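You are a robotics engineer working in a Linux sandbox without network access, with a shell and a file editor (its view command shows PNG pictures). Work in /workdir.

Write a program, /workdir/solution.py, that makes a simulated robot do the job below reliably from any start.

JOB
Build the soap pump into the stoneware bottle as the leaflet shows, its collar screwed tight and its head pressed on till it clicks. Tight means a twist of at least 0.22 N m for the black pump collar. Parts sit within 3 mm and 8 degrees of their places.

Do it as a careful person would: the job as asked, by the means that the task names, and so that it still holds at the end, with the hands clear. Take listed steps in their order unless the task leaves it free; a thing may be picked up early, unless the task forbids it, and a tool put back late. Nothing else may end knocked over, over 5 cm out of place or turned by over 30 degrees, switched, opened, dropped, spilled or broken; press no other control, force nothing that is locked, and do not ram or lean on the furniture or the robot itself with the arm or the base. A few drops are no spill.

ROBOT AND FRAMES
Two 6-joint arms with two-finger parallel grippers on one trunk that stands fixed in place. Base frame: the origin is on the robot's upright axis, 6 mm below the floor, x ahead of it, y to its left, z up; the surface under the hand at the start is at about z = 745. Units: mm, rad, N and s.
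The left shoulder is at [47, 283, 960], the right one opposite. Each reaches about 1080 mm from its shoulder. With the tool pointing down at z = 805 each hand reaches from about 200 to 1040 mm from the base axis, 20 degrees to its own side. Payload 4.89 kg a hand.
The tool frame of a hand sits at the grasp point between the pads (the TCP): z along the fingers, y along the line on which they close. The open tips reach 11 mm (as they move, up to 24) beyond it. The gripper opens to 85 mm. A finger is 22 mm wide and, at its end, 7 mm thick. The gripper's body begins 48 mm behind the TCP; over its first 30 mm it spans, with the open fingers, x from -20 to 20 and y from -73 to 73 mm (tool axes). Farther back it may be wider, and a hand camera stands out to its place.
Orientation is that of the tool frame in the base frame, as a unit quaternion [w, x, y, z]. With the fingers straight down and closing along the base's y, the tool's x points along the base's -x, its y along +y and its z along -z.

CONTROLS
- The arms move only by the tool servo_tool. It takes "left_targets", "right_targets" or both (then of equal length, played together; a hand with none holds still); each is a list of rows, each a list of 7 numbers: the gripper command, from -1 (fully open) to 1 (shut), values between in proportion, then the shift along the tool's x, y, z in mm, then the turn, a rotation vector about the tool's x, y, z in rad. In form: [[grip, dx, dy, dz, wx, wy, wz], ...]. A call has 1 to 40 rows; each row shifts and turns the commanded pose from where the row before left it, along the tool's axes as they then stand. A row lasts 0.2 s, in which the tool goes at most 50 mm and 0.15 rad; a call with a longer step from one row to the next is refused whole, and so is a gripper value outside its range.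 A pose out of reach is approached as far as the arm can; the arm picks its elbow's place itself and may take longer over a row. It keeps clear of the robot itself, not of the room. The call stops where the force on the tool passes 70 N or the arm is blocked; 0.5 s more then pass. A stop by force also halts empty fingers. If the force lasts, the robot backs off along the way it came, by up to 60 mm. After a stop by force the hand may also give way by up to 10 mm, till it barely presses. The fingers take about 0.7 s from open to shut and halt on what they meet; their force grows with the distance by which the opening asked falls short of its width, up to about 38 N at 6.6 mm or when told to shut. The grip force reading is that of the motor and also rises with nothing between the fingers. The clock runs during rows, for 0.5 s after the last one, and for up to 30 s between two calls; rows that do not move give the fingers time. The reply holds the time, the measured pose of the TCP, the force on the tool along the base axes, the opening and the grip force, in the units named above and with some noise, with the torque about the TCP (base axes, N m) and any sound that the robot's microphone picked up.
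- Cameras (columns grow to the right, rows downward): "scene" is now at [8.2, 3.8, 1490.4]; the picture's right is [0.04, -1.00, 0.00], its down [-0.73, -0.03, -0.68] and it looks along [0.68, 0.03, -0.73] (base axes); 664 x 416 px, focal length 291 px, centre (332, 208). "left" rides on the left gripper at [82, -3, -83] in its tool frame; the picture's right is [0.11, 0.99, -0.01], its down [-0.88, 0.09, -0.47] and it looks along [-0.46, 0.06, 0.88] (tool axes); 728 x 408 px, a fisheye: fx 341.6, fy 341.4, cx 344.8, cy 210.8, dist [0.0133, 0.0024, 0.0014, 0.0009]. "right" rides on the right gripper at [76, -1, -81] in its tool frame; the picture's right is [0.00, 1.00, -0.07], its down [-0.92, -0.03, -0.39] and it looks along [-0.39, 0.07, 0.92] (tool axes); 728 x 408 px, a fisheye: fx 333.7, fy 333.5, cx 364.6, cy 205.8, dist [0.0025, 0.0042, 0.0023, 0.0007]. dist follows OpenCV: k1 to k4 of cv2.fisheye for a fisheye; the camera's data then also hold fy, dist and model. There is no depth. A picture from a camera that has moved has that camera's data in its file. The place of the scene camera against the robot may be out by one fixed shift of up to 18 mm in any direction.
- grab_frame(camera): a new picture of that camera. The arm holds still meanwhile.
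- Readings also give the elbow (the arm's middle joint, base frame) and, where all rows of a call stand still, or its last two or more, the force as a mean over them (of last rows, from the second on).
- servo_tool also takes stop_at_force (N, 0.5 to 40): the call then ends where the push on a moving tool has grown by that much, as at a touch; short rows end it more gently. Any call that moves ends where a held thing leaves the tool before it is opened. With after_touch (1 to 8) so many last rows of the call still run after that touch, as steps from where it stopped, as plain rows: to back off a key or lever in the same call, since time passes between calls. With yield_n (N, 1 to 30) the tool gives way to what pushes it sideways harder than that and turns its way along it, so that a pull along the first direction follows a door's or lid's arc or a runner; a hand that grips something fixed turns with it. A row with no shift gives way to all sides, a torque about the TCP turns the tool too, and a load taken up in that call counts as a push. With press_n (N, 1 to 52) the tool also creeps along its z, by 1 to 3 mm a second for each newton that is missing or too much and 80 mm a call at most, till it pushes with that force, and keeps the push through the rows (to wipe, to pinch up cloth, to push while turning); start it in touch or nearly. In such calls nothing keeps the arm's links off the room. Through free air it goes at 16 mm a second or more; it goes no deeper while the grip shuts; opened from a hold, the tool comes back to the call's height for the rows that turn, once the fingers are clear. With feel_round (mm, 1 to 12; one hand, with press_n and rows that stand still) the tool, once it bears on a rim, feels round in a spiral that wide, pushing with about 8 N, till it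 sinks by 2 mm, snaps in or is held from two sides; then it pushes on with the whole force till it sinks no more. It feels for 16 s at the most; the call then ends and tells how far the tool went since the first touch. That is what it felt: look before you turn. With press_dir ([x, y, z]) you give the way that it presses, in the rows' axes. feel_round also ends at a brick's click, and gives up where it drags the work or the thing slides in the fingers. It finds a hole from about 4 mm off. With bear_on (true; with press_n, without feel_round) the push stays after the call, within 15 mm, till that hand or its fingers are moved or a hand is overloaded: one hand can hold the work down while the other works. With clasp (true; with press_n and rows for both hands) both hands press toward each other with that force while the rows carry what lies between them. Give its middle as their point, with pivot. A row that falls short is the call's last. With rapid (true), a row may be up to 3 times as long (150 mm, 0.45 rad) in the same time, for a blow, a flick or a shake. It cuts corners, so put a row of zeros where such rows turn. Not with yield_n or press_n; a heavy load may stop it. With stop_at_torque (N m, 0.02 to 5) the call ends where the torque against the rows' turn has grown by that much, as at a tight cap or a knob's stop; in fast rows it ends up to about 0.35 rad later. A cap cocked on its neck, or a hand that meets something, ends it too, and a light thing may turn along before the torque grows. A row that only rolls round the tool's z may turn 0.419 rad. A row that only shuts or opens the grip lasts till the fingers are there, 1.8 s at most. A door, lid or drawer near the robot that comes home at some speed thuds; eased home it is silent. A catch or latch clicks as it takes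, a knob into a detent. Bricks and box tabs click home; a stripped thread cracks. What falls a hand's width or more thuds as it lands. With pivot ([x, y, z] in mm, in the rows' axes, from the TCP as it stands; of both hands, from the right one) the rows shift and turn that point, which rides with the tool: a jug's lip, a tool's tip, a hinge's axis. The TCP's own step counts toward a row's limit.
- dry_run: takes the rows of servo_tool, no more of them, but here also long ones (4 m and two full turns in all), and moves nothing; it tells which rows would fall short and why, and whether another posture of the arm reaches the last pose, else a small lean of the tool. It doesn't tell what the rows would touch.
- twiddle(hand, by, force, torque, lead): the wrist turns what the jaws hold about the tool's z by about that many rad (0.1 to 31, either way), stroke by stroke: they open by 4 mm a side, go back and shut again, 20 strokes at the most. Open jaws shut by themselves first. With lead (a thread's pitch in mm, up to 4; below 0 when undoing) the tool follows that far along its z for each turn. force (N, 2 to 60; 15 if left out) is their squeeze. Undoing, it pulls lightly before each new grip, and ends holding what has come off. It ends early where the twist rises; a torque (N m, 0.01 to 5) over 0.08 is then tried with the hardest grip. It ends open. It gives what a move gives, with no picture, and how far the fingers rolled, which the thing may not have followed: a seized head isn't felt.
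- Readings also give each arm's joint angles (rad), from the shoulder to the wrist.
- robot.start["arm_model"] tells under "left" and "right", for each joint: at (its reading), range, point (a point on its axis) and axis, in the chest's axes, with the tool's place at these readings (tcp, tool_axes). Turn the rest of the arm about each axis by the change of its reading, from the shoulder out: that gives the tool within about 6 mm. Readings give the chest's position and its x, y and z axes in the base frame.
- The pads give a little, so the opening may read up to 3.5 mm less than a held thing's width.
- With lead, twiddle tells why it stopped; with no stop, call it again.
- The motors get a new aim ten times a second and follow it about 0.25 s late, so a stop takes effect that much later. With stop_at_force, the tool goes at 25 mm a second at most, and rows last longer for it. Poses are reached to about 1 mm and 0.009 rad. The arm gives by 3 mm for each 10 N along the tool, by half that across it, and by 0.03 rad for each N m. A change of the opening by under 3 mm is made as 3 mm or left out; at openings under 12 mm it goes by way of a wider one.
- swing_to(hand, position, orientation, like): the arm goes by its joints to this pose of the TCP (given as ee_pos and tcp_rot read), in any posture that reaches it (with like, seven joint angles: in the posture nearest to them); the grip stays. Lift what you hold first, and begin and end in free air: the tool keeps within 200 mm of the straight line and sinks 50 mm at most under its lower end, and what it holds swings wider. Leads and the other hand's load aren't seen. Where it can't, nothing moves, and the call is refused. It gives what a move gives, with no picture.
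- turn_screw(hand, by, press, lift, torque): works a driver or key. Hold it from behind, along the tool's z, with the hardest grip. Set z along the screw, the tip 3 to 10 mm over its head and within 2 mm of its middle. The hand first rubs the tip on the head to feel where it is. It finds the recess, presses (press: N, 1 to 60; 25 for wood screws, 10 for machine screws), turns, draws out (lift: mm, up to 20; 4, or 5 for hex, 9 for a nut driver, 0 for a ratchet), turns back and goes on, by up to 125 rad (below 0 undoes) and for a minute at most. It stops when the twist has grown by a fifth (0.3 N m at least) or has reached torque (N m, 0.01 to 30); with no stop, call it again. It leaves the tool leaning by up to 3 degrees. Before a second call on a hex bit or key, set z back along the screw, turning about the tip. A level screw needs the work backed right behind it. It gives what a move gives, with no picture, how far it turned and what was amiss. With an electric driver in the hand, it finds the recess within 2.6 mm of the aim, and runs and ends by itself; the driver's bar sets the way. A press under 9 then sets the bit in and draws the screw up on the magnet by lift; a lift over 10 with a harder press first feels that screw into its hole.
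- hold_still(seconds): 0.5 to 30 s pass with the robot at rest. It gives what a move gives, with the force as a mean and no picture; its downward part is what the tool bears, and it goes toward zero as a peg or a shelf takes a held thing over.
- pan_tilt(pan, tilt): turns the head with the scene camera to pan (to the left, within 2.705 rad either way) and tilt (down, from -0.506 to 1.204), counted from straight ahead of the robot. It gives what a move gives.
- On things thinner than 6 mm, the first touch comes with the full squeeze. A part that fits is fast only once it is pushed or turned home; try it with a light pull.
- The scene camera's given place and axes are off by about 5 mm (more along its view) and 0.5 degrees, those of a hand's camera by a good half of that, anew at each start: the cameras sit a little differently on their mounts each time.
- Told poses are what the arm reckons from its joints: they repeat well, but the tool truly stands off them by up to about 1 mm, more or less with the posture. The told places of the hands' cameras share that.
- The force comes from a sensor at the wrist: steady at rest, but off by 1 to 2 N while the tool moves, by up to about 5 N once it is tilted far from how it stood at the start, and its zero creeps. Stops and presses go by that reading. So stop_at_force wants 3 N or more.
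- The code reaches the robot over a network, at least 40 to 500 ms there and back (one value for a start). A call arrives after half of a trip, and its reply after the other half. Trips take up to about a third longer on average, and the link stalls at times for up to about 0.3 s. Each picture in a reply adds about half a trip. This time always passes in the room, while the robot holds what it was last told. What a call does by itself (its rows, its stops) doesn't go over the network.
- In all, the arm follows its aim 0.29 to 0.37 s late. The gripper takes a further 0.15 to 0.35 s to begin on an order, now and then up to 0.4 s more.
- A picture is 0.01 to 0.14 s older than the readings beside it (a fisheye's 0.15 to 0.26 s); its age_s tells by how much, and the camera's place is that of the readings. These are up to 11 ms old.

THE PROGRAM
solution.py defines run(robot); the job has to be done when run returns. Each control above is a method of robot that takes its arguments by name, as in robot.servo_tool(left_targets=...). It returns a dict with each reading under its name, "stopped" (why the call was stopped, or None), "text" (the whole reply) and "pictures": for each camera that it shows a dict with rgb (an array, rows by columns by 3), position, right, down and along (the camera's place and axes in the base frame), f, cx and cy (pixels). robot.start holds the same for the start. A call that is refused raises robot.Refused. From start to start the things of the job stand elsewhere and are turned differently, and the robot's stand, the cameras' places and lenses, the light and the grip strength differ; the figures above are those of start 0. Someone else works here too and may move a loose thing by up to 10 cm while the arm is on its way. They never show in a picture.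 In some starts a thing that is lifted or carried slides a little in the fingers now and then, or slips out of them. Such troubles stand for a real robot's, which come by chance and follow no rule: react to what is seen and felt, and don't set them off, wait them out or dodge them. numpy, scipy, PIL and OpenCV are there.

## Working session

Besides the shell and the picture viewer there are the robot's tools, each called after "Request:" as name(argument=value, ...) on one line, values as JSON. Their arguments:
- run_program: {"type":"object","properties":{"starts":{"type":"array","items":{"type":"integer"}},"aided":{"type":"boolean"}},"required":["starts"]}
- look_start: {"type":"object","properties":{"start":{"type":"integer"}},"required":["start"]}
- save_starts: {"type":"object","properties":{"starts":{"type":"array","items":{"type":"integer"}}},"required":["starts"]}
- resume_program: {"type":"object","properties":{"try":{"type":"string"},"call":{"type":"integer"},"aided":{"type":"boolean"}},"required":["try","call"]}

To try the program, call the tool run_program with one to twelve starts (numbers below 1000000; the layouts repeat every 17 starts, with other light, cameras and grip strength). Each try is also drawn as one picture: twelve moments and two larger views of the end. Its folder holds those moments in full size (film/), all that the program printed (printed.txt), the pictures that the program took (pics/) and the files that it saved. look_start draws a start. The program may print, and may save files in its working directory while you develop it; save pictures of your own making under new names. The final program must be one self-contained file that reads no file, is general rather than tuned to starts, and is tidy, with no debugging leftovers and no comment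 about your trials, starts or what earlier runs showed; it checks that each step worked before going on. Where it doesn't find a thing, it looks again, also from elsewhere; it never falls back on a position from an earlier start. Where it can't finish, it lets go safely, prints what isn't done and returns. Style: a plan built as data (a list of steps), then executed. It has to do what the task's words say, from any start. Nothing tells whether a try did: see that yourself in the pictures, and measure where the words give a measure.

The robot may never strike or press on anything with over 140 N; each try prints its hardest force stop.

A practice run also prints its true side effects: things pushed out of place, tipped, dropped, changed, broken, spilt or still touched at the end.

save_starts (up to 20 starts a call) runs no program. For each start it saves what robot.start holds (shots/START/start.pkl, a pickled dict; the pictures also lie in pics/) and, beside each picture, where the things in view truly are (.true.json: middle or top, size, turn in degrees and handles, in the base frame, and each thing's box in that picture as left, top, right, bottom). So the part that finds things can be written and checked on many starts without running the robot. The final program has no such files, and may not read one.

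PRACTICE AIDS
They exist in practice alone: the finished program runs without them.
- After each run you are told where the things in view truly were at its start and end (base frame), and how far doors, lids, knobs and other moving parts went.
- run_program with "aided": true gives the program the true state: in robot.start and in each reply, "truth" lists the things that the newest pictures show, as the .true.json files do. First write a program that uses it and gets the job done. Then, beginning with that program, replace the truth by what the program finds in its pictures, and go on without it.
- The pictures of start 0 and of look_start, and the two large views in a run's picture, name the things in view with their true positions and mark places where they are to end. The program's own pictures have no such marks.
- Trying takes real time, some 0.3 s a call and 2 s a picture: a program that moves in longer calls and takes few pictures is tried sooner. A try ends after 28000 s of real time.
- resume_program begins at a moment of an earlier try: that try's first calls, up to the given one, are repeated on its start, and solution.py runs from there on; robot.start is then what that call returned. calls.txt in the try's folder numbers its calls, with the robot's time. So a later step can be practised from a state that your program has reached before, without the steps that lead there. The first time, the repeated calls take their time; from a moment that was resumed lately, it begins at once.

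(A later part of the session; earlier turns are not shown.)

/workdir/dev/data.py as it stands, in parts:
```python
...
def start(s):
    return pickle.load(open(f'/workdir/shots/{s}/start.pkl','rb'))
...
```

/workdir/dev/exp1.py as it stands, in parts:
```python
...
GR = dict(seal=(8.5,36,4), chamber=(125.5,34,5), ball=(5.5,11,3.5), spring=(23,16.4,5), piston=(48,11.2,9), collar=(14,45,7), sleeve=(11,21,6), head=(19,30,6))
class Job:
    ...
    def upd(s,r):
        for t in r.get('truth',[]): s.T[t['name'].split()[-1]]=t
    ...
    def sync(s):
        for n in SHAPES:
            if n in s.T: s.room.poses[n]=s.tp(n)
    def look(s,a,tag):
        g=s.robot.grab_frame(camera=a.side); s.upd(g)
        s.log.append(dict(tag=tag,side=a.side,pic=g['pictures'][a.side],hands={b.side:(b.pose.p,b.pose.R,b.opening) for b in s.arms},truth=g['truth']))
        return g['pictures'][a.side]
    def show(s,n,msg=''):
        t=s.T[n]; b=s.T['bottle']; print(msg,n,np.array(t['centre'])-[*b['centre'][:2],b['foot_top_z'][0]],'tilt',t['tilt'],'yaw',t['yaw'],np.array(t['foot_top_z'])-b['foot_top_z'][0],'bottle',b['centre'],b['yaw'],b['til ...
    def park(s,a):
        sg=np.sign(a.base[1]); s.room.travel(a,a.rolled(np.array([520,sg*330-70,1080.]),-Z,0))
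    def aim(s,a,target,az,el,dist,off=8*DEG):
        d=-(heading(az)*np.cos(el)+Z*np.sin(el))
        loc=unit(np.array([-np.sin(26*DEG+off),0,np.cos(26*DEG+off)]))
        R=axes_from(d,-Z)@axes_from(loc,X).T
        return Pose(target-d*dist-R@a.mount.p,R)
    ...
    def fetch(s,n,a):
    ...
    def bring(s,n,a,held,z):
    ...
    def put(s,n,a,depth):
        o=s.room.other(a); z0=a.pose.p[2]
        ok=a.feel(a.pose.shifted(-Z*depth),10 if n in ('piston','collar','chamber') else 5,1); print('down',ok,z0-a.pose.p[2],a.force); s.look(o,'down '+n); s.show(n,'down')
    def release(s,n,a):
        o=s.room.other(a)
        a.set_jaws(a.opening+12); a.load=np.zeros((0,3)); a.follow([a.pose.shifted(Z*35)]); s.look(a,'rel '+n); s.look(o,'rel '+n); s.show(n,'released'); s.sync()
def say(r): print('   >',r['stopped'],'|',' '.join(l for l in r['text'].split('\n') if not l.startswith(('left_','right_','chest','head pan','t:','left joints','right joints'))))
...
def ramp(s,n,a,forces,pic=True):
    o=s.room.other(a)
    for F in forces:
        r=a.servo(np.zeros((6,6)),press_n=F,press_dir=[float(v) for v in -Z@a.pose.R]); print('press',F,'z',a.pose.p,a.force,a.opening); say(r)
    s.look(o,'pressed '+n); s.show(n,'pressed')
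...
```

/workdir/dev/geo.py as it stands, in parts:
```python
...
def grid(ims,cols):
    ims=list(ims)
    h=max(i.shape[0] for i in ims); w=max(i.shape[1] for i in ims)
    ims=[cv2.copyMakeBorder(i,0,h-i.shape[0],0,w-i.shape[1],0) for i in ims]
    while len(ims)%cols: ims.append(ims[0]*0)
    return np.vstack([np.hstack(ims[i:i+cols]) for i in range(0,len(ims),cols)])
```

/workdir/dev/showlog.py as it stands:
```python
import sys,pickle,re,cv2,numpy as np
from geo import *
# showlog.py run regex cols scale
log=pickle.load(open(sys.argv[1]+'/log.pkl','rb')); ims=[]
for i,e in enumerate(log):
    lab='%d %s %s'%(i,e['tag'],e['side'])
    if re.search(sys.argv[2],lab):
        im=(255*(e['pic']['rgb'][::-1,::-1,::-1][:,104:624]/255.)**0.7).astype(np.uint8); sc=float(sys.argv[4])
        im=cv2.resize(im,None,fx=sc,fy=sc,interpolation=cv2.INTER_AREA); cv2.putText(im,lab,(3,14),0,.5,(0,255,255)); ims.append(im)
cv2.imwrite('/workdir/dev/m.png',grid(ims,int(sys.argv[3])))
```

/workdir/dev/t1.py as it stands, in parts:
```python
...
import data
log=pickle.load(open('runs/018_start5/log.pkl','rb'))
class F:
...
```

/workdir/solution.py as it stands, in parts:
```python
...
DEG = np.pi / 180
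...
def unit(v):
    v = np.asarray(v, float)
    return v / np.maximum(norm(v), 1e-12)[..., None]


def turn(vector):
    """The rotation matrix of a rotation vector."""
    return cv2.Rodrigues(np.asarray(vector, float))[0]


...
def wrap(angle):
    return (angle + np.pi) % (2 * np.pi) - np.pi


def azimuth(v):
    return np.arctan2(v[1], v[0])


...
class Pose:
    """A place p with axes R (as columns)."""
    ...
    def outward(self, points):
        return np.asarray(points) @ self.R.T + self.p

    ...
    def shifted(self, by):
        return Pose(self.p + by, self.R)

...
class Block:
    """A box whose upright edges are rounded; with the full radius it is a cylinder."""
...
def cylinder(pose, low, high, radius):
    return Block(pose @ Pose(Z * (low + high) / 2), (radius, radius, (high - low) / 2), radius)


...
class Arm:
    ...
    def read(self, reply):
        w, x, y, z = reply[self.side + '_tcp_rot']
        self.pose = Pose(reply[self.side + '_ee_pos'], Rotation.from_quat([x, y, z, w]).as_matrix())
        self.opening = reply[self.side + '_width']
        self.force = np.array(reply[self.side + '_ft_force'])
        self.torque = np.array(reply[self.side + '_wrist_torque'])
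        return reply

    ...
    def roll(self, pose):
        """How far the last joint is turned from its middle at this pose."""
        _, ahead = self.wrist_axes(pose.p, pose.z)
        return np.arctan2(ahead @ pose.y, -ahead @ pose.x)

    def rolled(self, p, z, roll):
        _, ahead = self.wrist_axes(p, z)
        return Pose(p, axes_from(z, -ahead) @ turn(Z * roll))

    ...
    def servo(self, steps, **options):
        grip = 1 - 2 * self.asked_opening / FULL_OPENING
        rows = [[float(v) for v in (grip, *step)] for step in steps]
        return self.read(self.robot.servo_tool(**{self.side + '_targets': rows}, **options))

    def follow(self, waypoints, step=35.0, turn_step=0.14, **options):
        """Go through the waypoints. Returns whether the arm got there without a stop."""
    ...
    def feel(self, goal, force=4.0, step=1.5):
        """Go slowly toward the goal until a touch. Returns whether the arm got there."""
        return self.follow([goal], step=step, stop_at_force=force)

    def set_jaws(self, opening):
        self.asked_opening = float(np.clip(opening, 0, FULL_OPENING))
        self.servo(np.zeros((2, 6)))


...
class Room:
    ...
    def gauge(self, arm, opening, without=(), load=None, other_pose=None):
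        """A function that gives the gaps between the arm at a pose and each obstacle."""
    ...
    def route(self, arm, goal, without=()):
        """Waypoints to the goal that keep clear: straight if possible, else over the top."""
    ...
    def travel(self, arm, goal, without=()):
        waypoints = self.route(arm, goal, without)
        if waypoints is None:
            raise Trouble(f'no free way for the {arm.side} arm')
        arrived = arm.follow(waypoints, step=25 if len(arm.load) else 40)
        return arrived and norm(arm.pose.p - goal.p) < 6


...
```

```bash
cd /workdir && cat > dev/main5.py <<'EOF'
def main(s):
    L,R=s.arms
    for n in ('seal','chamber','ball','spring','piston','collar'): s.room.poses.pop(n,None); 
    for n in ('seal','chamber','ball','spring'): s.T.pop(n)
    s.show('collar'); B=s.room.poses['bottle']
    s.room.travel(L,s.aim(L,B.p+Z*150,100*DEG,18*DEG,215))
    R.follow([R.rolled(R.pose.p,R.pose.z,-2.5)]); R.feel(R.pose.shifted(-Z*63),5,4)
    z0=R.pose.p[2]; tot=0; top=0
    R.set_jaws(0); print('shut',R.force,R.torque)
    for F,st,n in ((6,0.4,5),(6,0.1,6),(15,0.05,4),(25,0.05,4),(35,0.05,4)):
        for i in range(n):
            r=R.servo([[0,0,0,0,0,st]]+[[0]*6]*2,press_n=F); L.read(r); tot+=st; top=R.torque[2]
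            print(F,'%.2f'%(tot),'%.1f'%(R.pose.p[2]-z0),R.force,R.torque[2]); 
            if r['stopped'] or 'sound' in r['text']: say(r)
        s.look(L,'t'); s.show('collar')
    R.set_jaws(56); R.follow([R.pose.shifted(Z*70)]); s.look(R,'rel collar'); s.look(L,'rel collar'); s.show('collar'); s.show('piston'); s.sync()
    h=s.fetch('sleeve',R); s.bring('sleeve',R,h,195); s.put('sleeve',R,50); ramp(s,'sleeve',R,[5,12]); s.release('sleeve',R); s.show('piston')
    h=s.fetch('head',R); s.bring('head',R,h,195); s.put('head',R,30); 
    for F in [4,8,12,16,22,30,40,50]: ramp(s,'head',R,[F]); s.show('piston')
    s.release('head',R); s.show('piston')
    s.park(R); s.park(L)
EOF
cat src/[a-d]_*.py dev/exp1.py dev/main5.py > solution.py
```

```text
(no output)
```

Request:
resume_program(try="021_start5", call=233, aided=true)

```text
start 5: the program ran to its end; ended at 544 s after 108 calls; force stops 0; side effects: none; picture: runs/023_start5/film.png
truly, at the start (base frame, mm): red neck seal middle [572.0, -138.0, 760.0], turned -76.0 degrees; white pump chamber middle [821.0, 79.0, 764.0], turned -64.0 degrees; steel valve ball middle [638.0, 110.0, 772.0], turned -98.0 degrees; pump spring middle [650.0, -202.0, 768.0], turned -143.0 degrees; blue piston middle [747.0, 139.0, 783.0], turned 43.0 degrees; yellow lock sleeve middle [505.0, -161.0, 754.0], turned 74.0 degrees; black pump collar middle [806.0, -159.0, 769.0], turned 84.0 degrees; black pump head middle [532.0, -297.0, 766.0], turned -174.0 degrees; stoneware bottle middle [642.0, -77.0, 822.0], turned -98.0 degrees; pump parts board middle [695.0, -84.0, 778.0], turned -98.0 degrees
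truly, at the end (base frame, mm): yellow lock sleeve middle [644.0, -75.0, 914.0], turned 126.0 degrees; black pump collar middle [644.0, -75.0, 892.0], turned 156.0 degrees; black pump head middle [632.0, -65.0, 935.0], turned -128.0 degrees; stoneware bottle middle [644.0, -75.0, 822.0], turned -127.0 degrees
7.0 0
over head [-13.  10. 205.] tilt 0 yaw -127.0 [193. 217.] bottle [644.0, -75.0, 822.0] -127.0 0
down False 14.300000000000068 [ 0.1 -0.2 -0.4]
down head [-13.  10. 191.] tilt 0 yaw -127.0 [179. 202.] bottle [644.0, -75.0, 822.0] -127.0 0
press 4 z [643.7 -74.8 969.3] [ 1.  -0.8  3.7] 29.1
   > None | 
pressed head [-14.  10. 191.] tilt 0 yaw -127.0 [179. 202.] bottle [644.0, -75.0, 822.0] -127.0 0
 piston [  0.   0. 155.] tilt 1 yaw -129.0 [127. 184.] bottle [644.0, -75.0, 822.0] -127.0 0
press 8 z [644.  -74.7 968.9] [ 0.7 -0.4  6.7] 29.1
   > None | 
pressed head [-13.  10. 190.] tilt 0 yaw -127.0 [179. 202.] bottle [644.0, -75.0, 822.0] -127.0 0
 piston [  0.   0. 155.] tilt 1 yaw -129.0 [127. 184.] bottle [644.0, -75.0, 822.0] -127.0 0
press 12 z [644.4 -74.8 964.5] [ 0.1 -0.8  9.4] 29.1
   > None | 
pressed head [-13.  10. 186.] tilt 0 yaw -127.0 [174. 197.] bottle [644.0, -75.0, 822.0] -127.0 0
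 piston [  0.   0. 155.] tilt 1 yaw -129.0 [127. 184.] bottle [644.0, -75.0, 822.0] -127.0 0
press 16 z [644.2 -74.8 963.4] [ 0.3 -1.2 16.1] 29.1
   > None | 
pressed head [-13.  10. 185.] tilt 0 yaw -127.0 [173. 196.] bottle [644.0, -75.0, 822.0] -127.0 0
 piston [  0.   0. 155.] tilt 1 yaw -129.0 [127. 183.] bottle [644.0, -75.0, 822.0] -127.0 0
press 22 z [644.3 -74.7 962.7] [-0.6 -0.3 21.2] 29.1
   > None | 
pressed head [-13.  10. 184.] tilt 1 yaw -127.0 [172. 196.] bottle [644.0, -75.0, 822.0] -127.0 0
 piston [  0.   0. 155.] tilt 1 yaw -129.0 [127. 183.] bottle [644.0, -75.0, 822.0] -127.0 0
press 30 z [644.6 -75.1 958.2] [-1.8 -2.1 28.9] 29.1
   > None | heard: snap
pressed head [-13.  10. 179.] tilt 1 yaw -127.0 [168. 191.] bottle [644.0, -75.0, 822.0] -127.0 0
 piston [  1.   0. 155.] tilt 0 yaw -129.0 [127. 183.] bottle [644.0, -75.0, 822.0] -127.0 0
press 40 z [645.5 -74.7 957.6] [-3.4 -2.5 39. ] 29.1
   > None | 
pressed head [-12.  10. 179.] tilt 0 yaw -127.0 [168. 191.] bottle [644.0, -75.0, 822.0] -127.0 0
 piston [  1.   0. 155.] tilt 0 yaw -129.0 [126. 183.] bottle [644.0, -75.0, 822.0] -127.0 0
press 50 z [645.1 -74.9 946.8] [-1.1 -2.5 42.2] 28.8
   > None | 
pressed head [-12.  10. 179.] tilt 0 yaw -128.0 [167. 191.] bottle [644.0, -75.0, 822.0] -127.0 0
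 piston [  1.   0. 155.] tilt 0 yaw -130.0 [126. 183.] bottle [644.0, -75.0, 822.0] -127.0 0
released head [-12.  10. 180.] tilt 0 yaw -128.0 [168. 191.] bottle [644.0, -75.0, 822.0] -127.0 0
 piston [  1.   0. 155.] tilt 0 yaw -130.0 [126. 183.] bottle [644.0, -75.0, 822.0] -127.0 0
```

```bash
cd /workdir && head -62 runs/023_start5/printed.txt; cd dev && python showlog.py ../runs/023_start5 'sleeve|rel|over head|at head|pre head' 4 0.8
```

```text
 collar [  0.   0. 138.] tilt 0 yaw -40.0 [123. 152.] bottle [643.0, -77.0, 822.0] -98.0 0
shut [0.4 0.5 0.3] [-0.07  0.04  0.02]
6 0.40 0.0 [-1.2 -0.9  5.9] 0.04
6 0.80 -0.2 [-1.4 -0.7  6.2] 0.06
6 1.20 -0.3 [-0.9 -0.5  5.8] 0.05
6 1.60 -0.5 [-0.8 -1.4  5.9] 0.05
6 2.00 -0.5 [-0.5 -0.6  5.6] 0.04
 collar [  0.   0. 137.] tilt 0 yaw -155.0 [122. 152.] bottle [643.0, -77.0, 822.0] -99.0 0
6 2.10 -0.5 [-1.3 -0.7  6.8] 0.05
6 2.20 -0.5 [-0.5 -0.4  3.9] 0.04
6 2.30 -0.6 [-1.  -1.1  6. ] 0.09
6 2.40 -0.6 [-0.4 -0.8  6.2] 0.17
6 2.50 -0.7 [2.  0.4 5.7] 0.02
6 2.60 -0.5 [-1.1 -0.4  7. ] 0.12
 collar [  0.   0. 137.] tilt 0 yaw 171.0 [122. 151.] bottle [643.0, -77.0, 822.0] -114.0 0
15 2.65 -0.7 [-2.4 -1.7 14.9] 0.23
15 2.70 -0.8 [-2.4  0.8 14.4] 0.15
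15 2.75 -0.8 [-0.5  0.4 16.3] 0.23
15 2.80 -0.9 [ 0.  -1.7 15.9] 0.25
 collar [  0.   0. 137.] tilt 0 yaw 160.0 [122. 151.] bottle [644.0, -76.0, 822.0] -122.0 0
25 2.85 -1.6 [-2.  -3.3 23.2] 0.22
25 2.90 -3.2 [-0.7 -0.9 23.7] 0.1
25 2.95 -4.0 [-1.8 -0.7 23.5] 0.27
25 3.00 -4.5 [-2.2 -0.5 23.9] 0.3
 collar [  0.   0. 137.] tilt 0 yaw 158.0 [122. 151.] bottle [644.0, -76.0, 822.0] -123.0 0
35 3.05 -5.5 [-3.8 -1.6 33.7] 0.3
35 3.10 -6.2 [-4.5 -1.6 34. ] 0.4
35 3.15 -7.2 [-3.9 -0.9 33.9] 0.45
35 3.20 -7.9 [-3.9 -0.5 33.3] 0.32
 collar [  0.   0. 137.] tilt 0 yaw 153.0 [122. 151.] bottle [644.0, -75.0, 822.0] -127.0 0
 collar [  0.   0. 137.] tilt 0 yaw 153.0 [122. 151.] bottle [644.0, -75.0, 822.0] -127.0 0
 piston [  0.  -1. 155.] tilt 0 yaw -130.0 [127. 184.] bottle [644.0, -75.0, 822.0] -127.0 0
sleeve grasp 0.0 (np.float64(5.937042015347515), np.float64(25.193291686274698))
sleeve width 20.3 nominal 20.433 44.6
   > None | 
lifted 20.3
travel True
obs 200 85 18 True
over sleeve [ -1.   0. 203.] tilt 0 yaw 123.0 [195. 211.] bottle [644.0, -75.0, 822.0] -127.0 0
over sleeve [  0.   0. 201.] tilt 0 yaw 123.0 [193. 209.] bottle [644.0, -75.0, 822.0] -127.0 0
down False 42.0 [ 0.  -0.6  0.1]
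down sleeve [  0.   0. 159.] tilt 0 yaw 123.0 [151. 167.] bottle [644.0, -75.0, 822.0] -127.0 0
press 5 z [644.3 -75.3 935.4] [-1.  -0.7  5.9] 20.3
   > None | 
press 12 z [644.4 -75.2 935.3] [-1.5 -1.6 12. ] 20.3
   > None | 
pressed sleeve [  0.   0. 159.] tilt 0 yaw 123.0 [151. 167.] bottle [644.0, -75.0, 822.0] -127.0 0
released sleeve [  1.   0. 159.] tilt 0 yaw 123.0 [151. 167.] bottle [644.0, -75.0, 822.0] -127.0 0
 piston [  0.   0. 155.] tilt 0 yaw -130.0 [127. 184.] bottle [644.0, -75.0, 822.0] -127.0 0
head grasp 0.0 (np.float64(13.794406078572091), np.float64(38.794406078572095))
head width 29.1 nominal 29.189999999999998 44.6
   > None | 
lifted 29.1
travel True
obs 215 100 18 True
over head [-13.  10. 207.] tilt 0 yaw -127.0 [195. 219.] bottle [644.0, -75.0, 822.0] -127.0 0
over head [-13.  10. 205.] tilt 0 yaw -127.0 [193. 217.] bottle [644.0, -75.0, 822.0] -127.0 0
down False 14.300000000000068 [ 0.1 -0.2 -0.4]
down head [-13.  10. 191.] tilt 0 yaw -127.0 [179. 202.] bottle [644.0, -75.0, 822.0] -127.0 0
press 4 z [643.7 -74.8 969.3] [ 1.  -0.8  3.7] 29.1
   > None | 
pressed head [-14.  10. 191.] tilt 0 yaw -127.0 [179. 202.] bottle [644.0, -75.0, 822.0] -127.0 0
```

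View /workdir/dev/m.png

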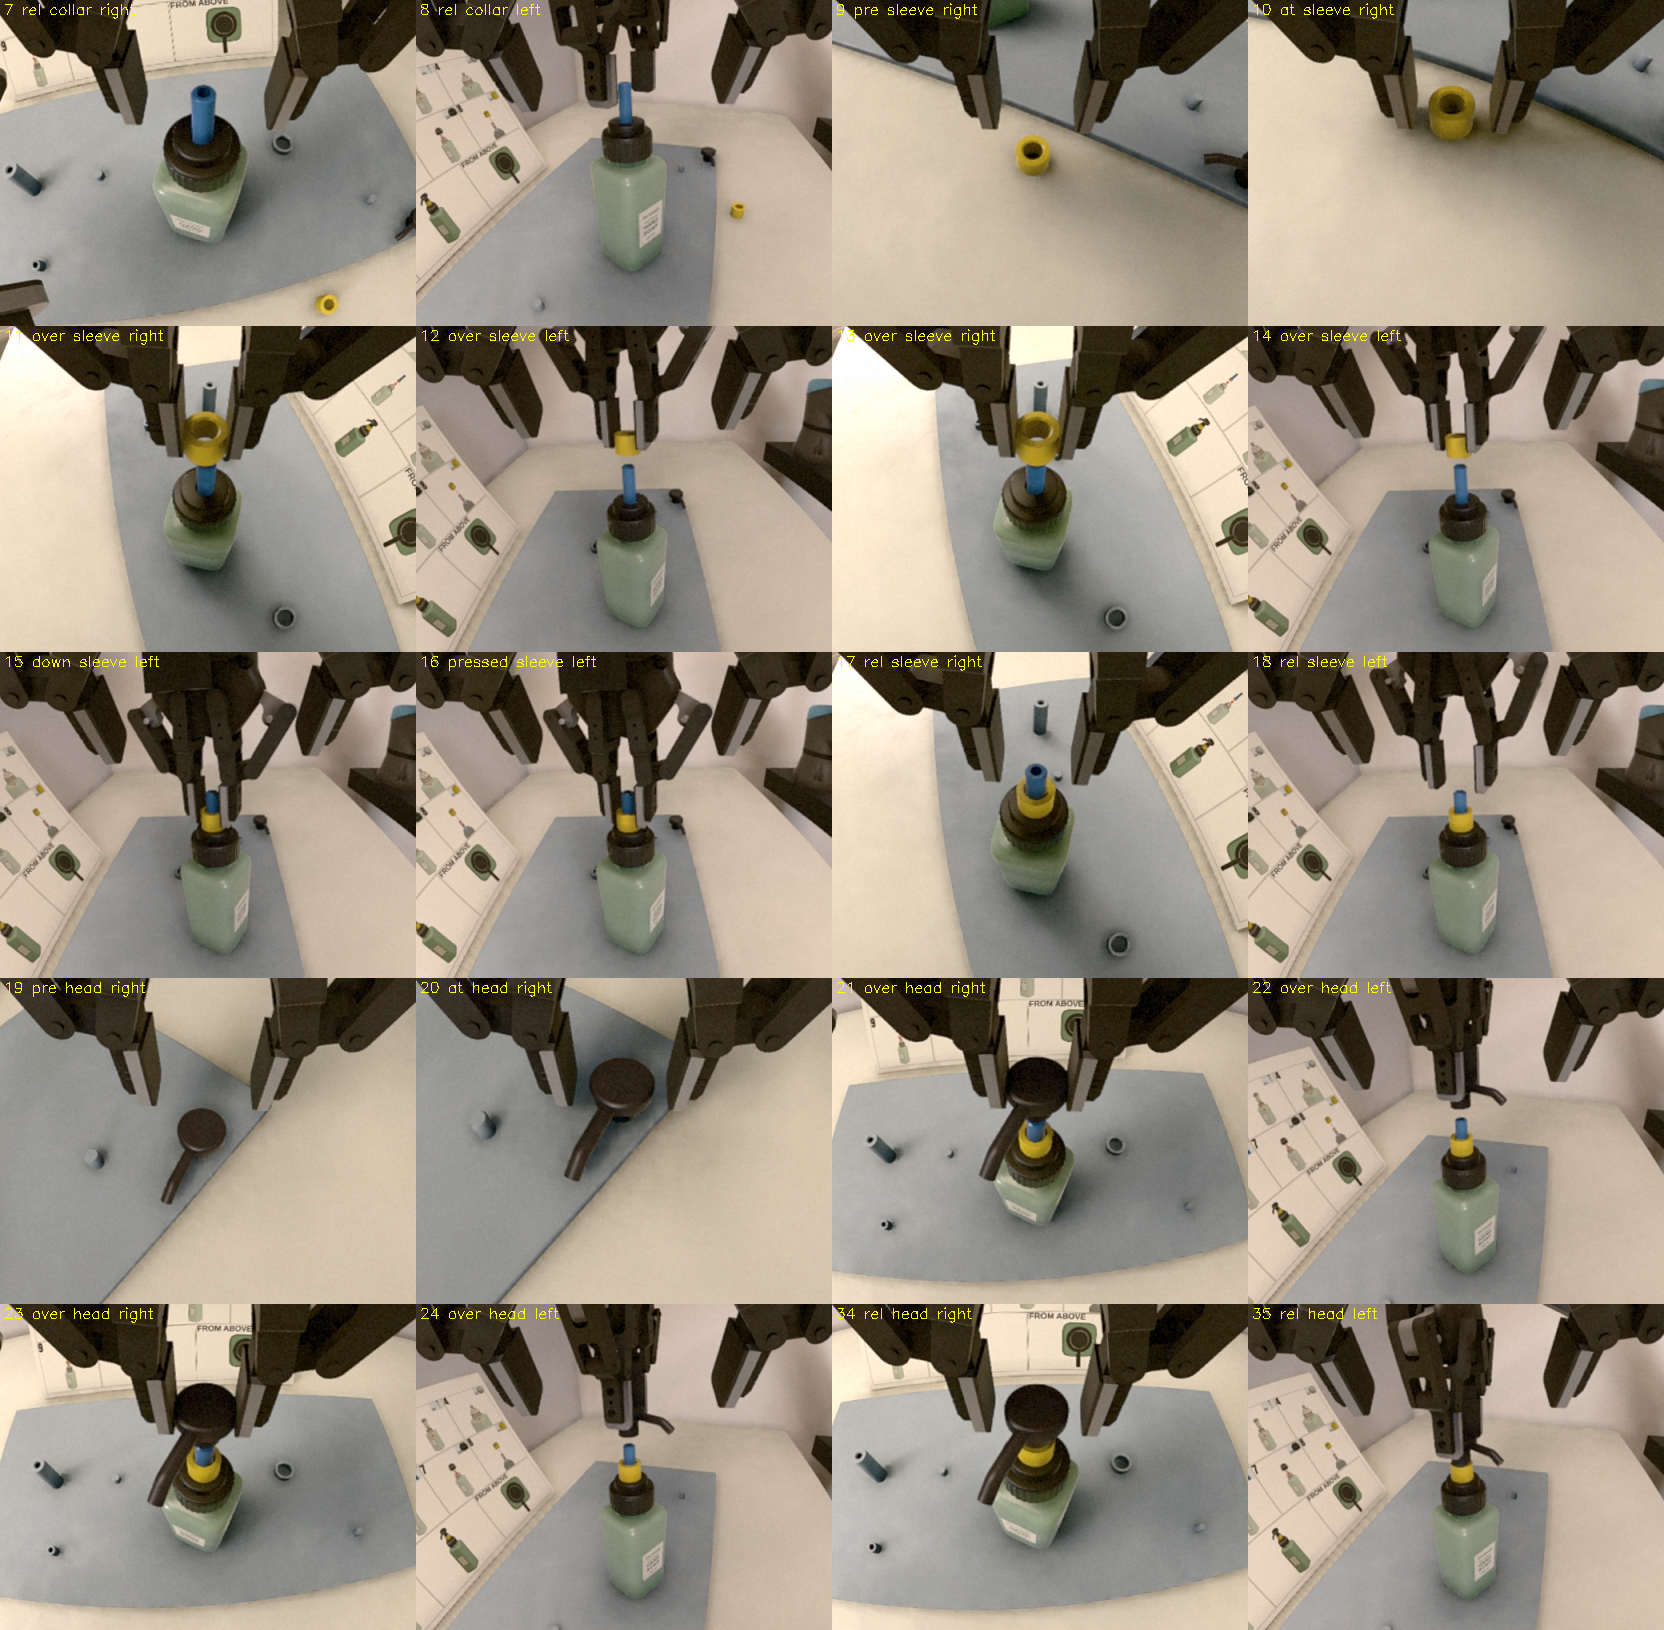

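```bash
cd /workdir && cat > dev/main6.py <<'EOF'
def setup(s):
    r=s.room; T=s.T; b=T['board']; r.scale=b['size'][0]/640; r.table_z=b['foot_top_z'][0]
    s.board=Pose([*b['centre'][:2],r.table_z+8.7],turn(Z*(b['yaw']+90)*DEG)); k=r.scale
    r.furniture=[Block(Pose([700,0,r.table_z-50]),(450,900,50)), Block(s.board.shifted(-Z*4.3),(150*k,320*k,4.3)),
        Block(s.board@Pose([150*k+20,0,-9],turn(Y*20*DEG))@Pose([50,0,140]),(50,300,140)), cylinder(s.board@Pose([16*k,200*k,0]),0,55,10)]
    r.poses={}; s.sync()
def main(s):
    L,R=s.arms; r=s.room
    s.T={}; s.upd(s.robot.start)
    for e in s.log: s.upd(e)
    s.log.append(dict(tag='start',side='scene',pic=s.robot.start['pictures']['scene'],hands=s.log[0]['hands'],truth=s.robot.start['truth']))
    setup(s); rng=np.random.default_rng(int(L.pose.p[0]*10))
    def go(a,cands,tag):
        gaps=r.gauge(a,a.opening)
        for P in cands:
            if gaps(P).min()>14 and r.route(a,P) is not None:
                r.travel(a,P); s.look(a,tag); s.sync(); return P
        print('no view',tag)
    s.park(L); s.park(R)
    for a in s.arms:
        sg=np.sign(a.base[1])
        a.set_jaws(20); s.look(a,'fingers'); a.set_jaws(85)
        for tx,ty,az in ((-90,190,180),(40,190,140),(-40,20,150)):
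            t=s.board.outward([tx,ty*sg,0])
            go(a,(s.aim(a,t,azimuth(s.board.x)+sg*z*DEG,el*DEG,d,-5*DEG) for d,el,z in product((320,360),(65,55,45),(az,180))),'survey')
        B=r.poses['bottle']
        go(a,(s.aim(a,B.p+Z*100,sg*z*DEG,el*DEG,d,0) for d,el,z in product((200,230,260),(25,35),(125,145))),'side bottle')
        for n in sorted(r.poses,key=lambda n:r.poses[n].p[0]):
            P=r.poses[n]
            if n!='bottle' and (P.p[1]>0)!=(sg>0): continue
            h,w,e=GR.get(n,(150,70,0)); a.set_jaws(w+14)
            r0=rng.uniform(-1.5,1.5)
            for k in range(2):
                P=r.poses[n]; c=P.outward([0,0,h*r.scale if n!='chamber' else 90]); out=unit((c-a.base)*[1,1,0])
                G=go(a,(a.rolled(c+Z*up,-Z*np.cos(t*DEG)+out*np.sin(t*DEG),wrap(r0+d)) for up,t,d in product((60,90,130,170),(0,20,40),(0,.5,-.5,1,-1,2,-2))),'pre '+n)
                if G is not None: r0=a.roll(G)-1.3*np.sign(a.roll(G))
        s.park(a)
EOF
cat src/[a-d]_*.py dev/exp1.py dev/main6.py > solution.py
```

```text
(no output)
```

Request:
run_program(starts=[0,1,2,3,4,6,7,8,9,10,11,12], aided=true)

```text
start 0: the program crashed; ended at 1 s after 2 calls; force stops 0; side effects: none; picture: runs/024_start0/film.png
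truly, at the start (base frame, mm): red neck seal middle [553.0, 170.0, 759.0], turned 127.0 degrees; white pump chamber middle [782.0, 125.0, 764.0], turned -93.0 degrees; pump spring middle [849.0, -145.0, 768.0], turned 160.0 degrees; blue piston middle [672.0, 67.0, 783.0], turned 55.0 degrees; yellow lock sleeve middle [607.0, -208.0, 762.0], turned -158.0 degrees; black pump collar middle [828.0, -220.0, 769.0], turned -176.0 degrees; black pump head middle [628.0, -254.0, 766.0], turned -178.0 degrees; stoneware bottle middle [671.0, -102.0, 822.0], turned -81.0 degrees
truly, at the end (base frame, mm): red neck seal middle [553.0, 170.0, 759.0], turned 127.0 degrees; white pump chamber middle [782.0, 125.0, 764.0], turned -93.0 degrees; pump spring middle [849.0, -145.0, 768.0], turned 160.0 degrees; blue piston middle [672.0, 67.0, 783.0], turned 55.0 degrees; yellow lock sleeve middle [607.0, -208.0, 762.0], turned -158.0 degrees; black pump collar middle [828.0, -220.0, 769.0], turned -176.0 degrees; black pump head middle [628.0, -254.0, 766.0], turned -178.0 degrees; stoneware bottle middle [671.0, -102.0, 822.0], turned -81.0 degrees
Traceback (most recent call last):
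  File "solution.py", line 495, in run
    try: main(s)
         ~~~~^^^
  File "solution.py", line 519, in main
    setup(s); rng=np.random.default_rng(int(L.pose.p[0]*10))
    ~~~~~^^^
  File "solution.py", line 509, in setup
    r=s.room; T=s.T; b=T['board']; r.scale=b['size'][0]/640; r.table_z=b['foot_top_z'][0]
                       ~^^^^^^^^^
KeyError: 'board'

start 1: the program ran to its end; ended at 124 s after 78 calls; force stops 0; side effects: none; picture: runs/024_start1/film.png
truly, at the start (base frame, mm): red neck seal middle [489.0, 158.0, 747.0], turned -124.0 degrees; white pump chamber middle [686.0, 215.0, 752.0], turned 22.0 degrees; steel valve ball middle [542.0, 278.0, 759.0], turned -88.0 degrees; pump spring middle [672.0, -7.0, 755.0], turned 104.0 degrees; blue piston middle [683.0, 29.0, 770.0], turned -47.0 degrees; yellow lock sleeve middle [486.0, -92.0, 745.0], turned 13.0 degrees; black pump collar middle [740.0, -25.0, 756.0], turned -93.0 degrees; black pump head middle [557.0, -159.0, 753.0], turned -26.0 degrees; stoneware bottle middle [578.0, 99.0, 808.0], turned -88.0 degrees; pump parts board middle [630.0, 101.0, 764.0], turned -88.0 degrees
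truly, at the end (base frame, mm): red neck seal middle [489.0, 158.0, 747.0], turned -124.0 degrees; white pump chamber middle [686.0, 215.0, 752.0], turned 22.0 degrees; steel valve ball middle [542.0, 278.0, 759.0], turned -88.0 degrees; pump spring middle [672.0, -7.0, 755.0], turned 104.0 degrees; blue piston middle [683.0, 29.0, 770.0], turned -47.0 degrees; yellow lock sleeve middle [486.0, -92.0, 745.0], turned 13.0 degrees; black pump collar middle [740.0, -25.0, 756.0], turned -93.0 degrees; black pump head middle [557.0, -159.0, 753.0], turned -26.0 degrees; stoneware bottle middle [578.0, 99.0, 808.0], turned -88.0 degrees; pump parts board middle [630.0, 101.0, 764.0], turned -88.0 degrees

start 2: the program ran to its end; ended at 108 s after 78 calls; force stops 0; side effects: none; picture: runs/024_start2/film.png
truly, at the start (base frame, mm): red neck seal middle [459.0, -195.0, 753.0], turned -60.0 degrees; white pump chamber middle [759.0, -136.0, 767.0], turned 11.0 degrees; pump spring middle [798.0, -101.0, 771.0], turned 88.0 degrees; blue piston middle [740.0, 75.0, 786.0], turned -146.0 degrees; yellow lock sleeve middle [539.0, -173.0, 756.0], turned 6.0 degrees; black pump collar middle [661.0, -308.0, 772.0], turned 144.0 degrees; black pump head middle [568.0, -263.0, 769.0], turned 55.0 degrees; stoneware bottle middle [677.0, -66.0, 825.0], turned -102.0 degrees; pump parts board middle [730.0, -78.0, 780.0], turned -102.0 degrees
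truly, at the end (base frame, mm): red neck seal middle [459.0, -195.0, 753.0], turned -60.0 degrees; white pump chamber middle [759.0, -136.0, 767.0], turned 11.0 degrees; steel valve ball middle [689.0, 124.0, 775.0], turned -102.0 degrees; pump spring middle [798.0, -101.0, 771.0], turned 88.0 degrees; blue piston middle [740.0, 75.0, 786.0], turned -146.0 degrees; yellow lock sleeve middle [539.0, -173.0, 756.0], turned 6.0 degrees; black pump collar middle [661.0, -308.0, 772.0], turned 144.0 degrees; black pump head middle [568.0, -263.0, 769.0], turned 55.0 degrees; stoneware bottle middle [677.0, -66.0, 825.0], turned -102.0 degrees

start 3: the program crashed; ended at 1 s after 2 calls; force stops 0; side effects: none; picture: runs/024_start3/film.png
truly, at the start (base frame, mm): red neck seal middle [716.0, -147.0, 752.0], turned -16.0 degrees; white pump chamber middle [957.0, 218.0, 761.0], turned 5.0 degrees; pump spring middle [976.0, -128.0, 764.0], turned 101.0 degrees; blue piston middle [916.0, -135.0, 779.0], turned -63.0 degrees; yellow lock sleeve middle [692.0, 20.0, 750.0], turned 5.0 degrees; black pump collar middle [908.0, -213.0, 765.0], turned -89.0 degrees; black pump head middle [786.0, -251.0, 762.0], turned -13.0 degrees
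truly, at the end (base frame, mm): red neck seal middle [716.0, -147.0, 752.0], turned -16.0 degrees; white pump chamber middle [957.0, 218.0, 761.0], turned 5.0 degrees; pump spring middle [976.0, -128.0, 764.0], turned 101.0 degrees; blue piston middle [916.0, -135.0, 779.0], turned -63.0 degrees; yellow lock sleeve middle [692.0, 20.0, 750.0], turned 5.0 degrees; black pump collar middle [908.0, -213.0, 765.0], turned -89.0 degrees; black pump head middle [786.0, -251.0, 762.0], turned -13.0 degrees
Traceback (most recent call last):
  File "solution.py", line 495, in run
    try: main(s)
         ~~~~^^^
  File "solution.py", line 519, in main
    setup(s); rng=np.random.default_rng(int(L.pose.p[0]*10))
    ~~~~~^^^
  File "solution.py", line 509, in setup
    r=s.room; T=s.T; b=T['board']; r.scale=b['size'][0]/640; r.table_z=b['foot_top_z'][0]
                       ~^^^^^^^^^
KeyError: 'board'

start 4: the program ran to its end; ended at 136 s after 78 calls; force stops 0; side effects: none; picture: runs/024_start4/film.png
truly, at the start (base frame, mm): red neck seal middle [453.0, 28.0, 754.0], turned -150.0 degrees; white pump chamber middle [653.0, 10.0, 768.0], turned 131.0 degrees; steel valve ball middle [539.0, 203.0, 775.0], turned -87.0 degrees; pump spring middle [704.0, -47.0, 772.0], turned -153.0 degrees; blue piston middle [593.0, 81.0, 786.0], turned -63.0 degrees; yellow lock sleeve middle [499.0, 195.0, 766.0], turned 148.0 degrees; black pump collar middle [753.0, 46.0, 772.0], turned 112.0 degrees; black pump head middle [521.0, -174.0, 769.0], turned -154.0 degrees; stoneware bottle middle [578.0, 24.0, 824.0], turned -87.0 degrees; pump parts board middle [630.0, 27.0, 781.0], turned -87.0 degrees; pump leaflet middle [891.0, 53.0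, 882.0], turned -85.0 degrees
truly, at the end (base frame, mm): red neck seal middle [453.0, 28.0, 754.0], turned -150.0 degrees; white pump chamber middle [653.0, 10.0, 768.0], turned 131.0 degrees; steel valve ball middle [539.0, 203.0, 775.0], turned -87.0 degrees; pump spring middle [704.0, -47.0, 772.0], turned -153.0 degrees; blue piston middle [593.0, 81.0, 786.0], turned -63.0 degrees; yellow lock sleeve middle [499.0, 195.0, 766.0], turned 148.0 degrees; black pump collar middle [753.0, 46.0, 772.0], turned 112.0 degrees; black pump head middle [583.0, -234.0, 767.0], turned -107.0 degrees; stoneware bottle middle [578.0, 24.0, 824.0], turned -87.0 degrees; pump parts board middle [630.0, 27.0, 781.0], turned -87.0 degrees

start 6: the program ran to its end; ended at 128 s after 78 calls; force stops 0; side effects: none; picture: runs/024_start6/film.png
truly, at the start (base frame, mm): red neck seal middle [505.0, 26.0, 755.0], turned 117.0 degrees; white pump chamber middle [644.0, -2.0, 760.0], turned -48.0 degrees; steel valve ball middle [527.0, 204.0, 768.0], turned -88.0 degrees; pump spring middle [597.0, -152.0, 764.0], turned -163.0 degrees; blue piston middle [698.0, 157.0, 779.0], turned 130.0 degrees; yellow lock sleeve middle [441.0, -106.0, 749.0], turned 114.0 degrees; black pump collar middle [689.0, -174.0, 765.0], turned 152.0 degrees; black pump head middle [359.0, -140.0, 753.0], turned 51.0 degrees; stoneware bottle middle [565.0, 16.0, 819.0], turned -88.0 degrees; pump parts board middle [620.0, 18.0, 773.0], turned -88.0 degrees; pump leaflet middle [886.0, 11.0, 874.0], turned -88.0 degrees
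truly, at the end (base frame, mm): red neck seal middle [505.0, 26.0, 755.0], turned 117.0 degrees; white pump chamber middle [644.0, -2.0, 760.0], turned -48.0 degrees; steel valve ball middle [527.0, 204.0, 768.0], turned -88.0 degrees; pump spring middle [597.0, -152.0, 764.0], turned -163.0 degrees; blue piston middle [698.0, 157.0, 779.0], turned 130.0 degrees; yellow lock sleeve middle [441.0, -106.0, 749.0], turned 114.0 degrees; black pump collar middle [689.0, -174.0, 765.0], turned 152.0 degrees; black pump head middle [359.0, -140.0, 753.0], turned 51.0 degrees; stoneware bottle middle [565.0, 16.0, 819.0], turned -88.0 degrees; pump parts board middle [620.0, 18.0, 773.0], turned -88.0 degrees

start 7: the program crashed; ended at 1 s after 2 calls; force stops 0; side effects: none; picture: runs/024_start7/film.png
truly, at the start (base frame, mm): red neck seal middle [806.0, 236.0, 747.0], turned -11.0 degrees; white pump chamber middle [935.0, 10.0, 752.0], turned -22.0 degrees; pump spring middle [775.0, 61.0, 755.0], turned 156.0 degrees; blue piston middle [826.0, 126.0, 769.0], turned 41.0 degrees; yellow lock sleeve middle [670.0, -325.0, 749.0], turned 129.0 degrees; black pump collar middle [864.0, -219.0, 756.0], turned -85.0 degrees; black pump head middle [665.0, -189.0, 753.0], turned -158.0 degrees; stoneware bottle middle [766.0, -50.0, 807.0], turned -103.0 degrees
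truly, at the end (base frame, mm): red neck seal middle [806.0, 236.0, 747.0], turned -11.0 degrees; white pump chamber middle [935.0, 10.0, 752.0], turned -22.0 degrees; pump spring middle [775.0, 61.0, 755.0], turned 156.0 degrees; blue piston middle [826.0, 126.0, 769.0], turned 41.0 degrees; yellow lock sleeve middle [670.0, -325.0, 749.0], turned 129.0 degrees; black pump collar middle [864.0, -219.0, 756.0], turned -85.0 degrees; black pump head middle [665.0, -189.0, 753.0], turned -158.0 degrees; stoneware bottle middle [766.0, -50.0, 807.0], turned -103.0 degrees
Traceback (most recent call last):
  File "solution.py", line 495, in run
    try: main(s)
         ~~~~^^^
  File "solution.py", line 519, in main
    setup(s); rng=np.random.default_rng(int(L.pose.p[0]*10))
    ~~~~~^^^
  File "solution.py", line 509, in setup
    r=s.room; T=s.T; b=T['board']; r.scale=b['size'][0]/640; r.table_z=b['foot_top_z'][0]
                       ~^^^^^^^^^
KeyError: 'board'

start 8: the program crashed; ended at 0 s after 2 calls; force stops 0; side effects: none; picture: runs/024_start8/film.png
truly, at the start (base frame, mm): red neck seal middle [716.0, -4.0, 756.0], turned -47.0 degrees; white pump chamber middle [914.0, 36.0, 761.0], turned 14.0 degrees; pump spring middle [769.0, -179.0, 764.0], turned 88.0 degrees; blue piston middle [813.0, -131.0, 779.0], turned -30.0 degrees; yellow lock sleeve middle [680.0, -144.0, 758.0], turned -92.0 degrees; black pump collar middle [838.0, -51.0, 765.0], turned -71.0 degrees; black pump head middle [643.0, -272.0, 762.0], turned -138.0 degrees; stoneware bottle middle [759.0, -85.0, 817.0], turned -104.0 degrees
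truly, at the end (base frame, mm): red neck seal middle [716.0, -4.0, 756.0], turned -47.0 degrees; white pump chamber middle [914.0, 36.0, 761.0], turned 14.0 degrees; pump spring middle [769.0, -179.0, 764.0], turned 88.0 degrees; blue piston middle [813.0, -131.0, 779.0], turned -30.0 degrees; yellow lock sleeve middle [680.0, -144.0, 758.0], turned -92.0 degrees; black pump collar middle [838.0, -51.0, 765.0], turned -71.0 degrees; black pump head middle [643.0, -272.0, 762.0], turned -138.0 degrees; stoneware bottle middle [759.0, -85.0, 817.0], turned -104.0 degrees
Traceback (most recent call last):
  File "solution.py", line 495, in run
    try: main(s)
         ~~~~^^^
  File "solution.py", line 519, in main
    setup(s); rng=np.random.default_rng(int(L.pose.p[0]*10))
    ~~~~~^^^
  File "solution.py", line 509, in setup
    r=s.room; T=s.T; b=T['board']; r.scale=b['size'][0]/640; r.table_z=b['foot_top_z'][0]
                       ~^^^^^^^^^
KeyError: 'board'

start 9: the program crashed; ended at 1 s after 2 calls; force stops 0; side effects: none; picture: runs/024_start9/film.png
truly, at the start (base frame, mm): red neck seal middle [602.0, 226.0, 748.0], turned -108.0 degrees; white pump chamber middle [802.0, 233.0, 753.0], turned -90.0 degrees; steel valve ball middle [640.0, 206.0, 761.0], turned -77.0 degrees; pump spring middle [822.0, 159.0, 757.0], turned -99.0 degrees; blue piston middle [875.0, -111.0, 771.0], turned -165.0 degrees; yellow lock sleeve middle [592.0, -99.0, 743.0], turned -66.0 degrees; black pump collar middle [798.0, 15.0, 758.0], turned 122.0 degrees; black pump head middle [673.0, -37.0, 755.0], turned -55.0 degrees; stoneware bottle middle [709.0, 37.0, 809.0], turned -77.0 degrees
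truly, at the end (base frame, mm): red neck seal middle [602.0, 226.0, 748.0], turned -108.0 degrees; white pump chamber middle [802.0, 233.0, 753.0], turned -90.0 degrees; steel valve ball middle [640.0, 206.0, 761.0], turned -77.0 degrees; pump spring middle [822.0, 159.0, 757.0], turned -99.0 degrees; blue piston middle [875.0, -111.0, 771.0], turned -165.0 degrees; yellow lock sleeve middle [592.0, -99.0, 743.0], turned -66.0 degrees; black pump collar middle [798.0, 15.0, 758.0], turned 122.0 degrees; black pump head middle [673.0, -37.0, 755.0], turned -55.0 degrees; stoneware bottle middle [709.0, 37.0, 809.0], turned -77.0 degrees
Traceback (most recent call last):
  File "solution.py", line 495, in run
    try: main(s)
         ~~~~^^^
  File "solution.py", line 519, in main
    setup(s); rng=np.random.default_rng(int(L.pose.p[0]*10))
    ~~~~~^^^
  File "solution.py", line 509, in setup
    r=s.room; T=s.T; b=T['board']; r.scale=b['size'][0]/640; r.table_z=b['foot_top_z'][0]
                       ~^^^^^^^^^
KeyError: 'board'

start 10: the program crashed; ended at 0 s after 2 calls; force stops 0; side effects: none; picture: runs/024_start10/film.png
truly, at the start (base frame, mm): red neck seal middle [589.0, 88.0, 746.0], turned -71.0 degrees; white pump chamber middle [778.0, 151.0, 760.0], turned 6.0 degrees; blue piston middle [842.0, 192.0, 778.0], turned -113.0 degrees; yellow lock sleeve middle [748.0, -169.0, 758.0], turned 40.0 degrees; black pump collar middle [846.0, -144.0, 765.0], turned 50.0 degrees; black pump head middle [696.0, 33.0, 762.0], turned -62.0 degrees
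truly, at the end (base frame, mm): red neck seal middle [589.0, 88.0, 746.0], turned -71.0 degrees; white pump chamber middle [778.0, 151.0, 760.0], turned 6.0 degrees; blue piston middle [842.0, 192.0, 778.0], turned -113.0 degrees; yellow lock sleeve middle [748.0, -169.0, 758.0], turned 40.0 degrees; black pump collar middle [846.0, -144.0, 765.0], turned 50.0 degrees; black pump head middle [696.0, 33.0, 762.0], turned -62.0 degrees
Traceback (most recent call last):
  File "solution.py", line 495, in run
    try: main(s)
         ~~~~^^^
  File "solution.py", line 519, in main
    setup(s); rng=np.random.default_rng(int(L.pose.p[0]*10))
    ~~~~~^^^
  File "solution.py", line 509, in setup
    r=s.room; T=s.T; b=T['board']; r.scale=b['size'][0]/640; r.table_z=b['foot_top_z'][0]
                       ~^^^^^^^^^
KeyError: 'board'

start 11: the program ran to its end; ended at 125 s after 78 calls; force stops 0; side effects: none; picture: runs/024_start11/film.png
truly, at the start (base frame, mm): red neck seal middle [635.0, 43.0, 760.0], turned -85.0 degrees; white pump chamber middle [739.0, -43.0, 765.0], turned 167.0 degrees; pump spring middle [773.0, -68.0, 768.0], turned -72.0 degrees; blue piston middle [800.0, -186.0, 782.0], turned 68.0 degrees; yellow lock sleeve middle [554.0, -85.0, 754.0], turned -30.0 degrees; black pump collar middle [817.0, 59.0, 769.0], turned -103.0 degrees; black pump head middle [546.0, -172.0, 758.0], turned 53.0 degrees; stoneware bottle middle [675.0, -14.0, 820.0], turned -100.0 degrees; pump parts board middle [726.0, -23.0, 777.0], turned -100.0 degrees
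truly, at the end (base frame, mm): red neck seal middle [635.0, 43.0, 760.0], turned -85.0 degrees; white pump chamber middle [739.0, -43.0, 765.0], turned 167.0 degrees; steel valve ball middle [679.0, 166.0, 772.0], turned -100.0 degrees; pump spring middle [773.0, -68.0, 768.0], turned -72.0 degrees; blue piston middle [800.0, -186.0, 782.0], turned 68.0 degrees; yellow lock sleeve middle [554.0, -85.0, 754.0], turned -30.0 degrees; black pump collar middle [817.0, 59.0, 769.0], turned -103.0 degrees; black pump head middle [546.0, -172.0, 758.0], turned 53.0 degrees; stoneware bottle middle [675.0, -14.0, 820.0], turned -100.0 degrees

start 12: the program crashed; ended at 0 s after 2 calls; force stops 0; side effects: none; picture: runs/024_start12/film.png
truly, at the start (base frame, mm): red neck seal middle [585.0, -180.0, 746.0], turned 48.0 degrees; white pump chamber middle [852.0, 81.0, 760.0], turned 19.0 degrees; steel valve ball middle [672.0, 183.0, 768.0], turned -76.0 degrees; pump spring middle [744.0, 131.0, 764.0], turned -25.0 degrees; blue piston middle [922.0, -139.0, 779.0], turned 82.0 degrees; yellow lock sleeve middle [787.0, -284.0, 758.0], turned -66.0 degrees; black pump collar middle [895.0, -80.0, 765.0], turned 165.0 degrees; black pump head middle [669.0, -39.0, 761.0], turned -101.0 degrees; stoneware bottle middle [747.0, 7.0, 818.0], turned -76.0 degrees
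truly, at the end (base frame, mm): red neck seal middle [585.0, -180.0, 746.0], turned 48.0 degrees; white pump chamber middle [852.0, 81.0, 760.0], turned 19.0 degrees; steel valve ball middle [672.0, 183.0, 768.0], turned -76.0 degrees; pump spring middle [744.0, 131.0, 764.0], turned -25.0 degrees; blue piston middle [922.0, -139.0, 779.0], turned 82.0 degrees; yellow lock sleeve middle [787.0, -284.0, 758.0], turned -66.0 degrees; black pump collar middle [895.0, -80.0, 765.0], turned 165.0 degrees; black pump head middle [669.0, -39.0, 761.0], turned -101.0 degrees; stoneware bottle middle [747.0, 7.0, 818.0], turned -76.0 degrees
Traceback (most recent call last):
  File "solution.py", line 495, in run
    try: main(s)
         ~~~~^^^
  File "solution.py", line 519, in main
    setup(s); rng=np.random.default_rng(int(L.pose.p[0]*10))
    ~~~~~^^^
  File "solution.py", line 509, in setup
    r=s.room; T=s.T; b=T['board']; r.scale=b['size'][0]/640; r.table_z=b['foot_top_z'][0]
                       ~^^^^^^^^^
KeyError: 'board'
```

```bash
cd /workdir/dev && cat > sheet.py <<'EOF'
import sys,pickle,re,cv2,glob,numpy as np
from geo import *
# sheet.py glob regex cols scale
ims=[]
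for f in sorted(glob.glob('/workdir/runs/'+sys.argv[1]+'/log.pkl')):
    log=pickle.load(open(f,'rb'))
    if len(log)<5: continue
    for i,e in enumerate(log):
        lab='%s %d %s %s'%(f.split('/')[-2],i,e['tag'],e['side'])
        if re.search(sys.argv[2],lab):
            im=e['pic']['rgb'][::-1,::-1,::-1].copy(); sc=float(sys.argv[4])
            im=cv2.resize(im,None,fx=sc,fy=sc,interpolation=cv2.INTER_AREA); cv2.putText(im,lab,(3,14),0,.5,(0,255,255)); ims.append(im)
cv2.imwrite('/workdir/dev/m.png',grid(ims,int(sys.argv[3])))
EOF
python sheet.py '024_start[14]' 'survey' 3 0.85
```

```text
(no output)
```

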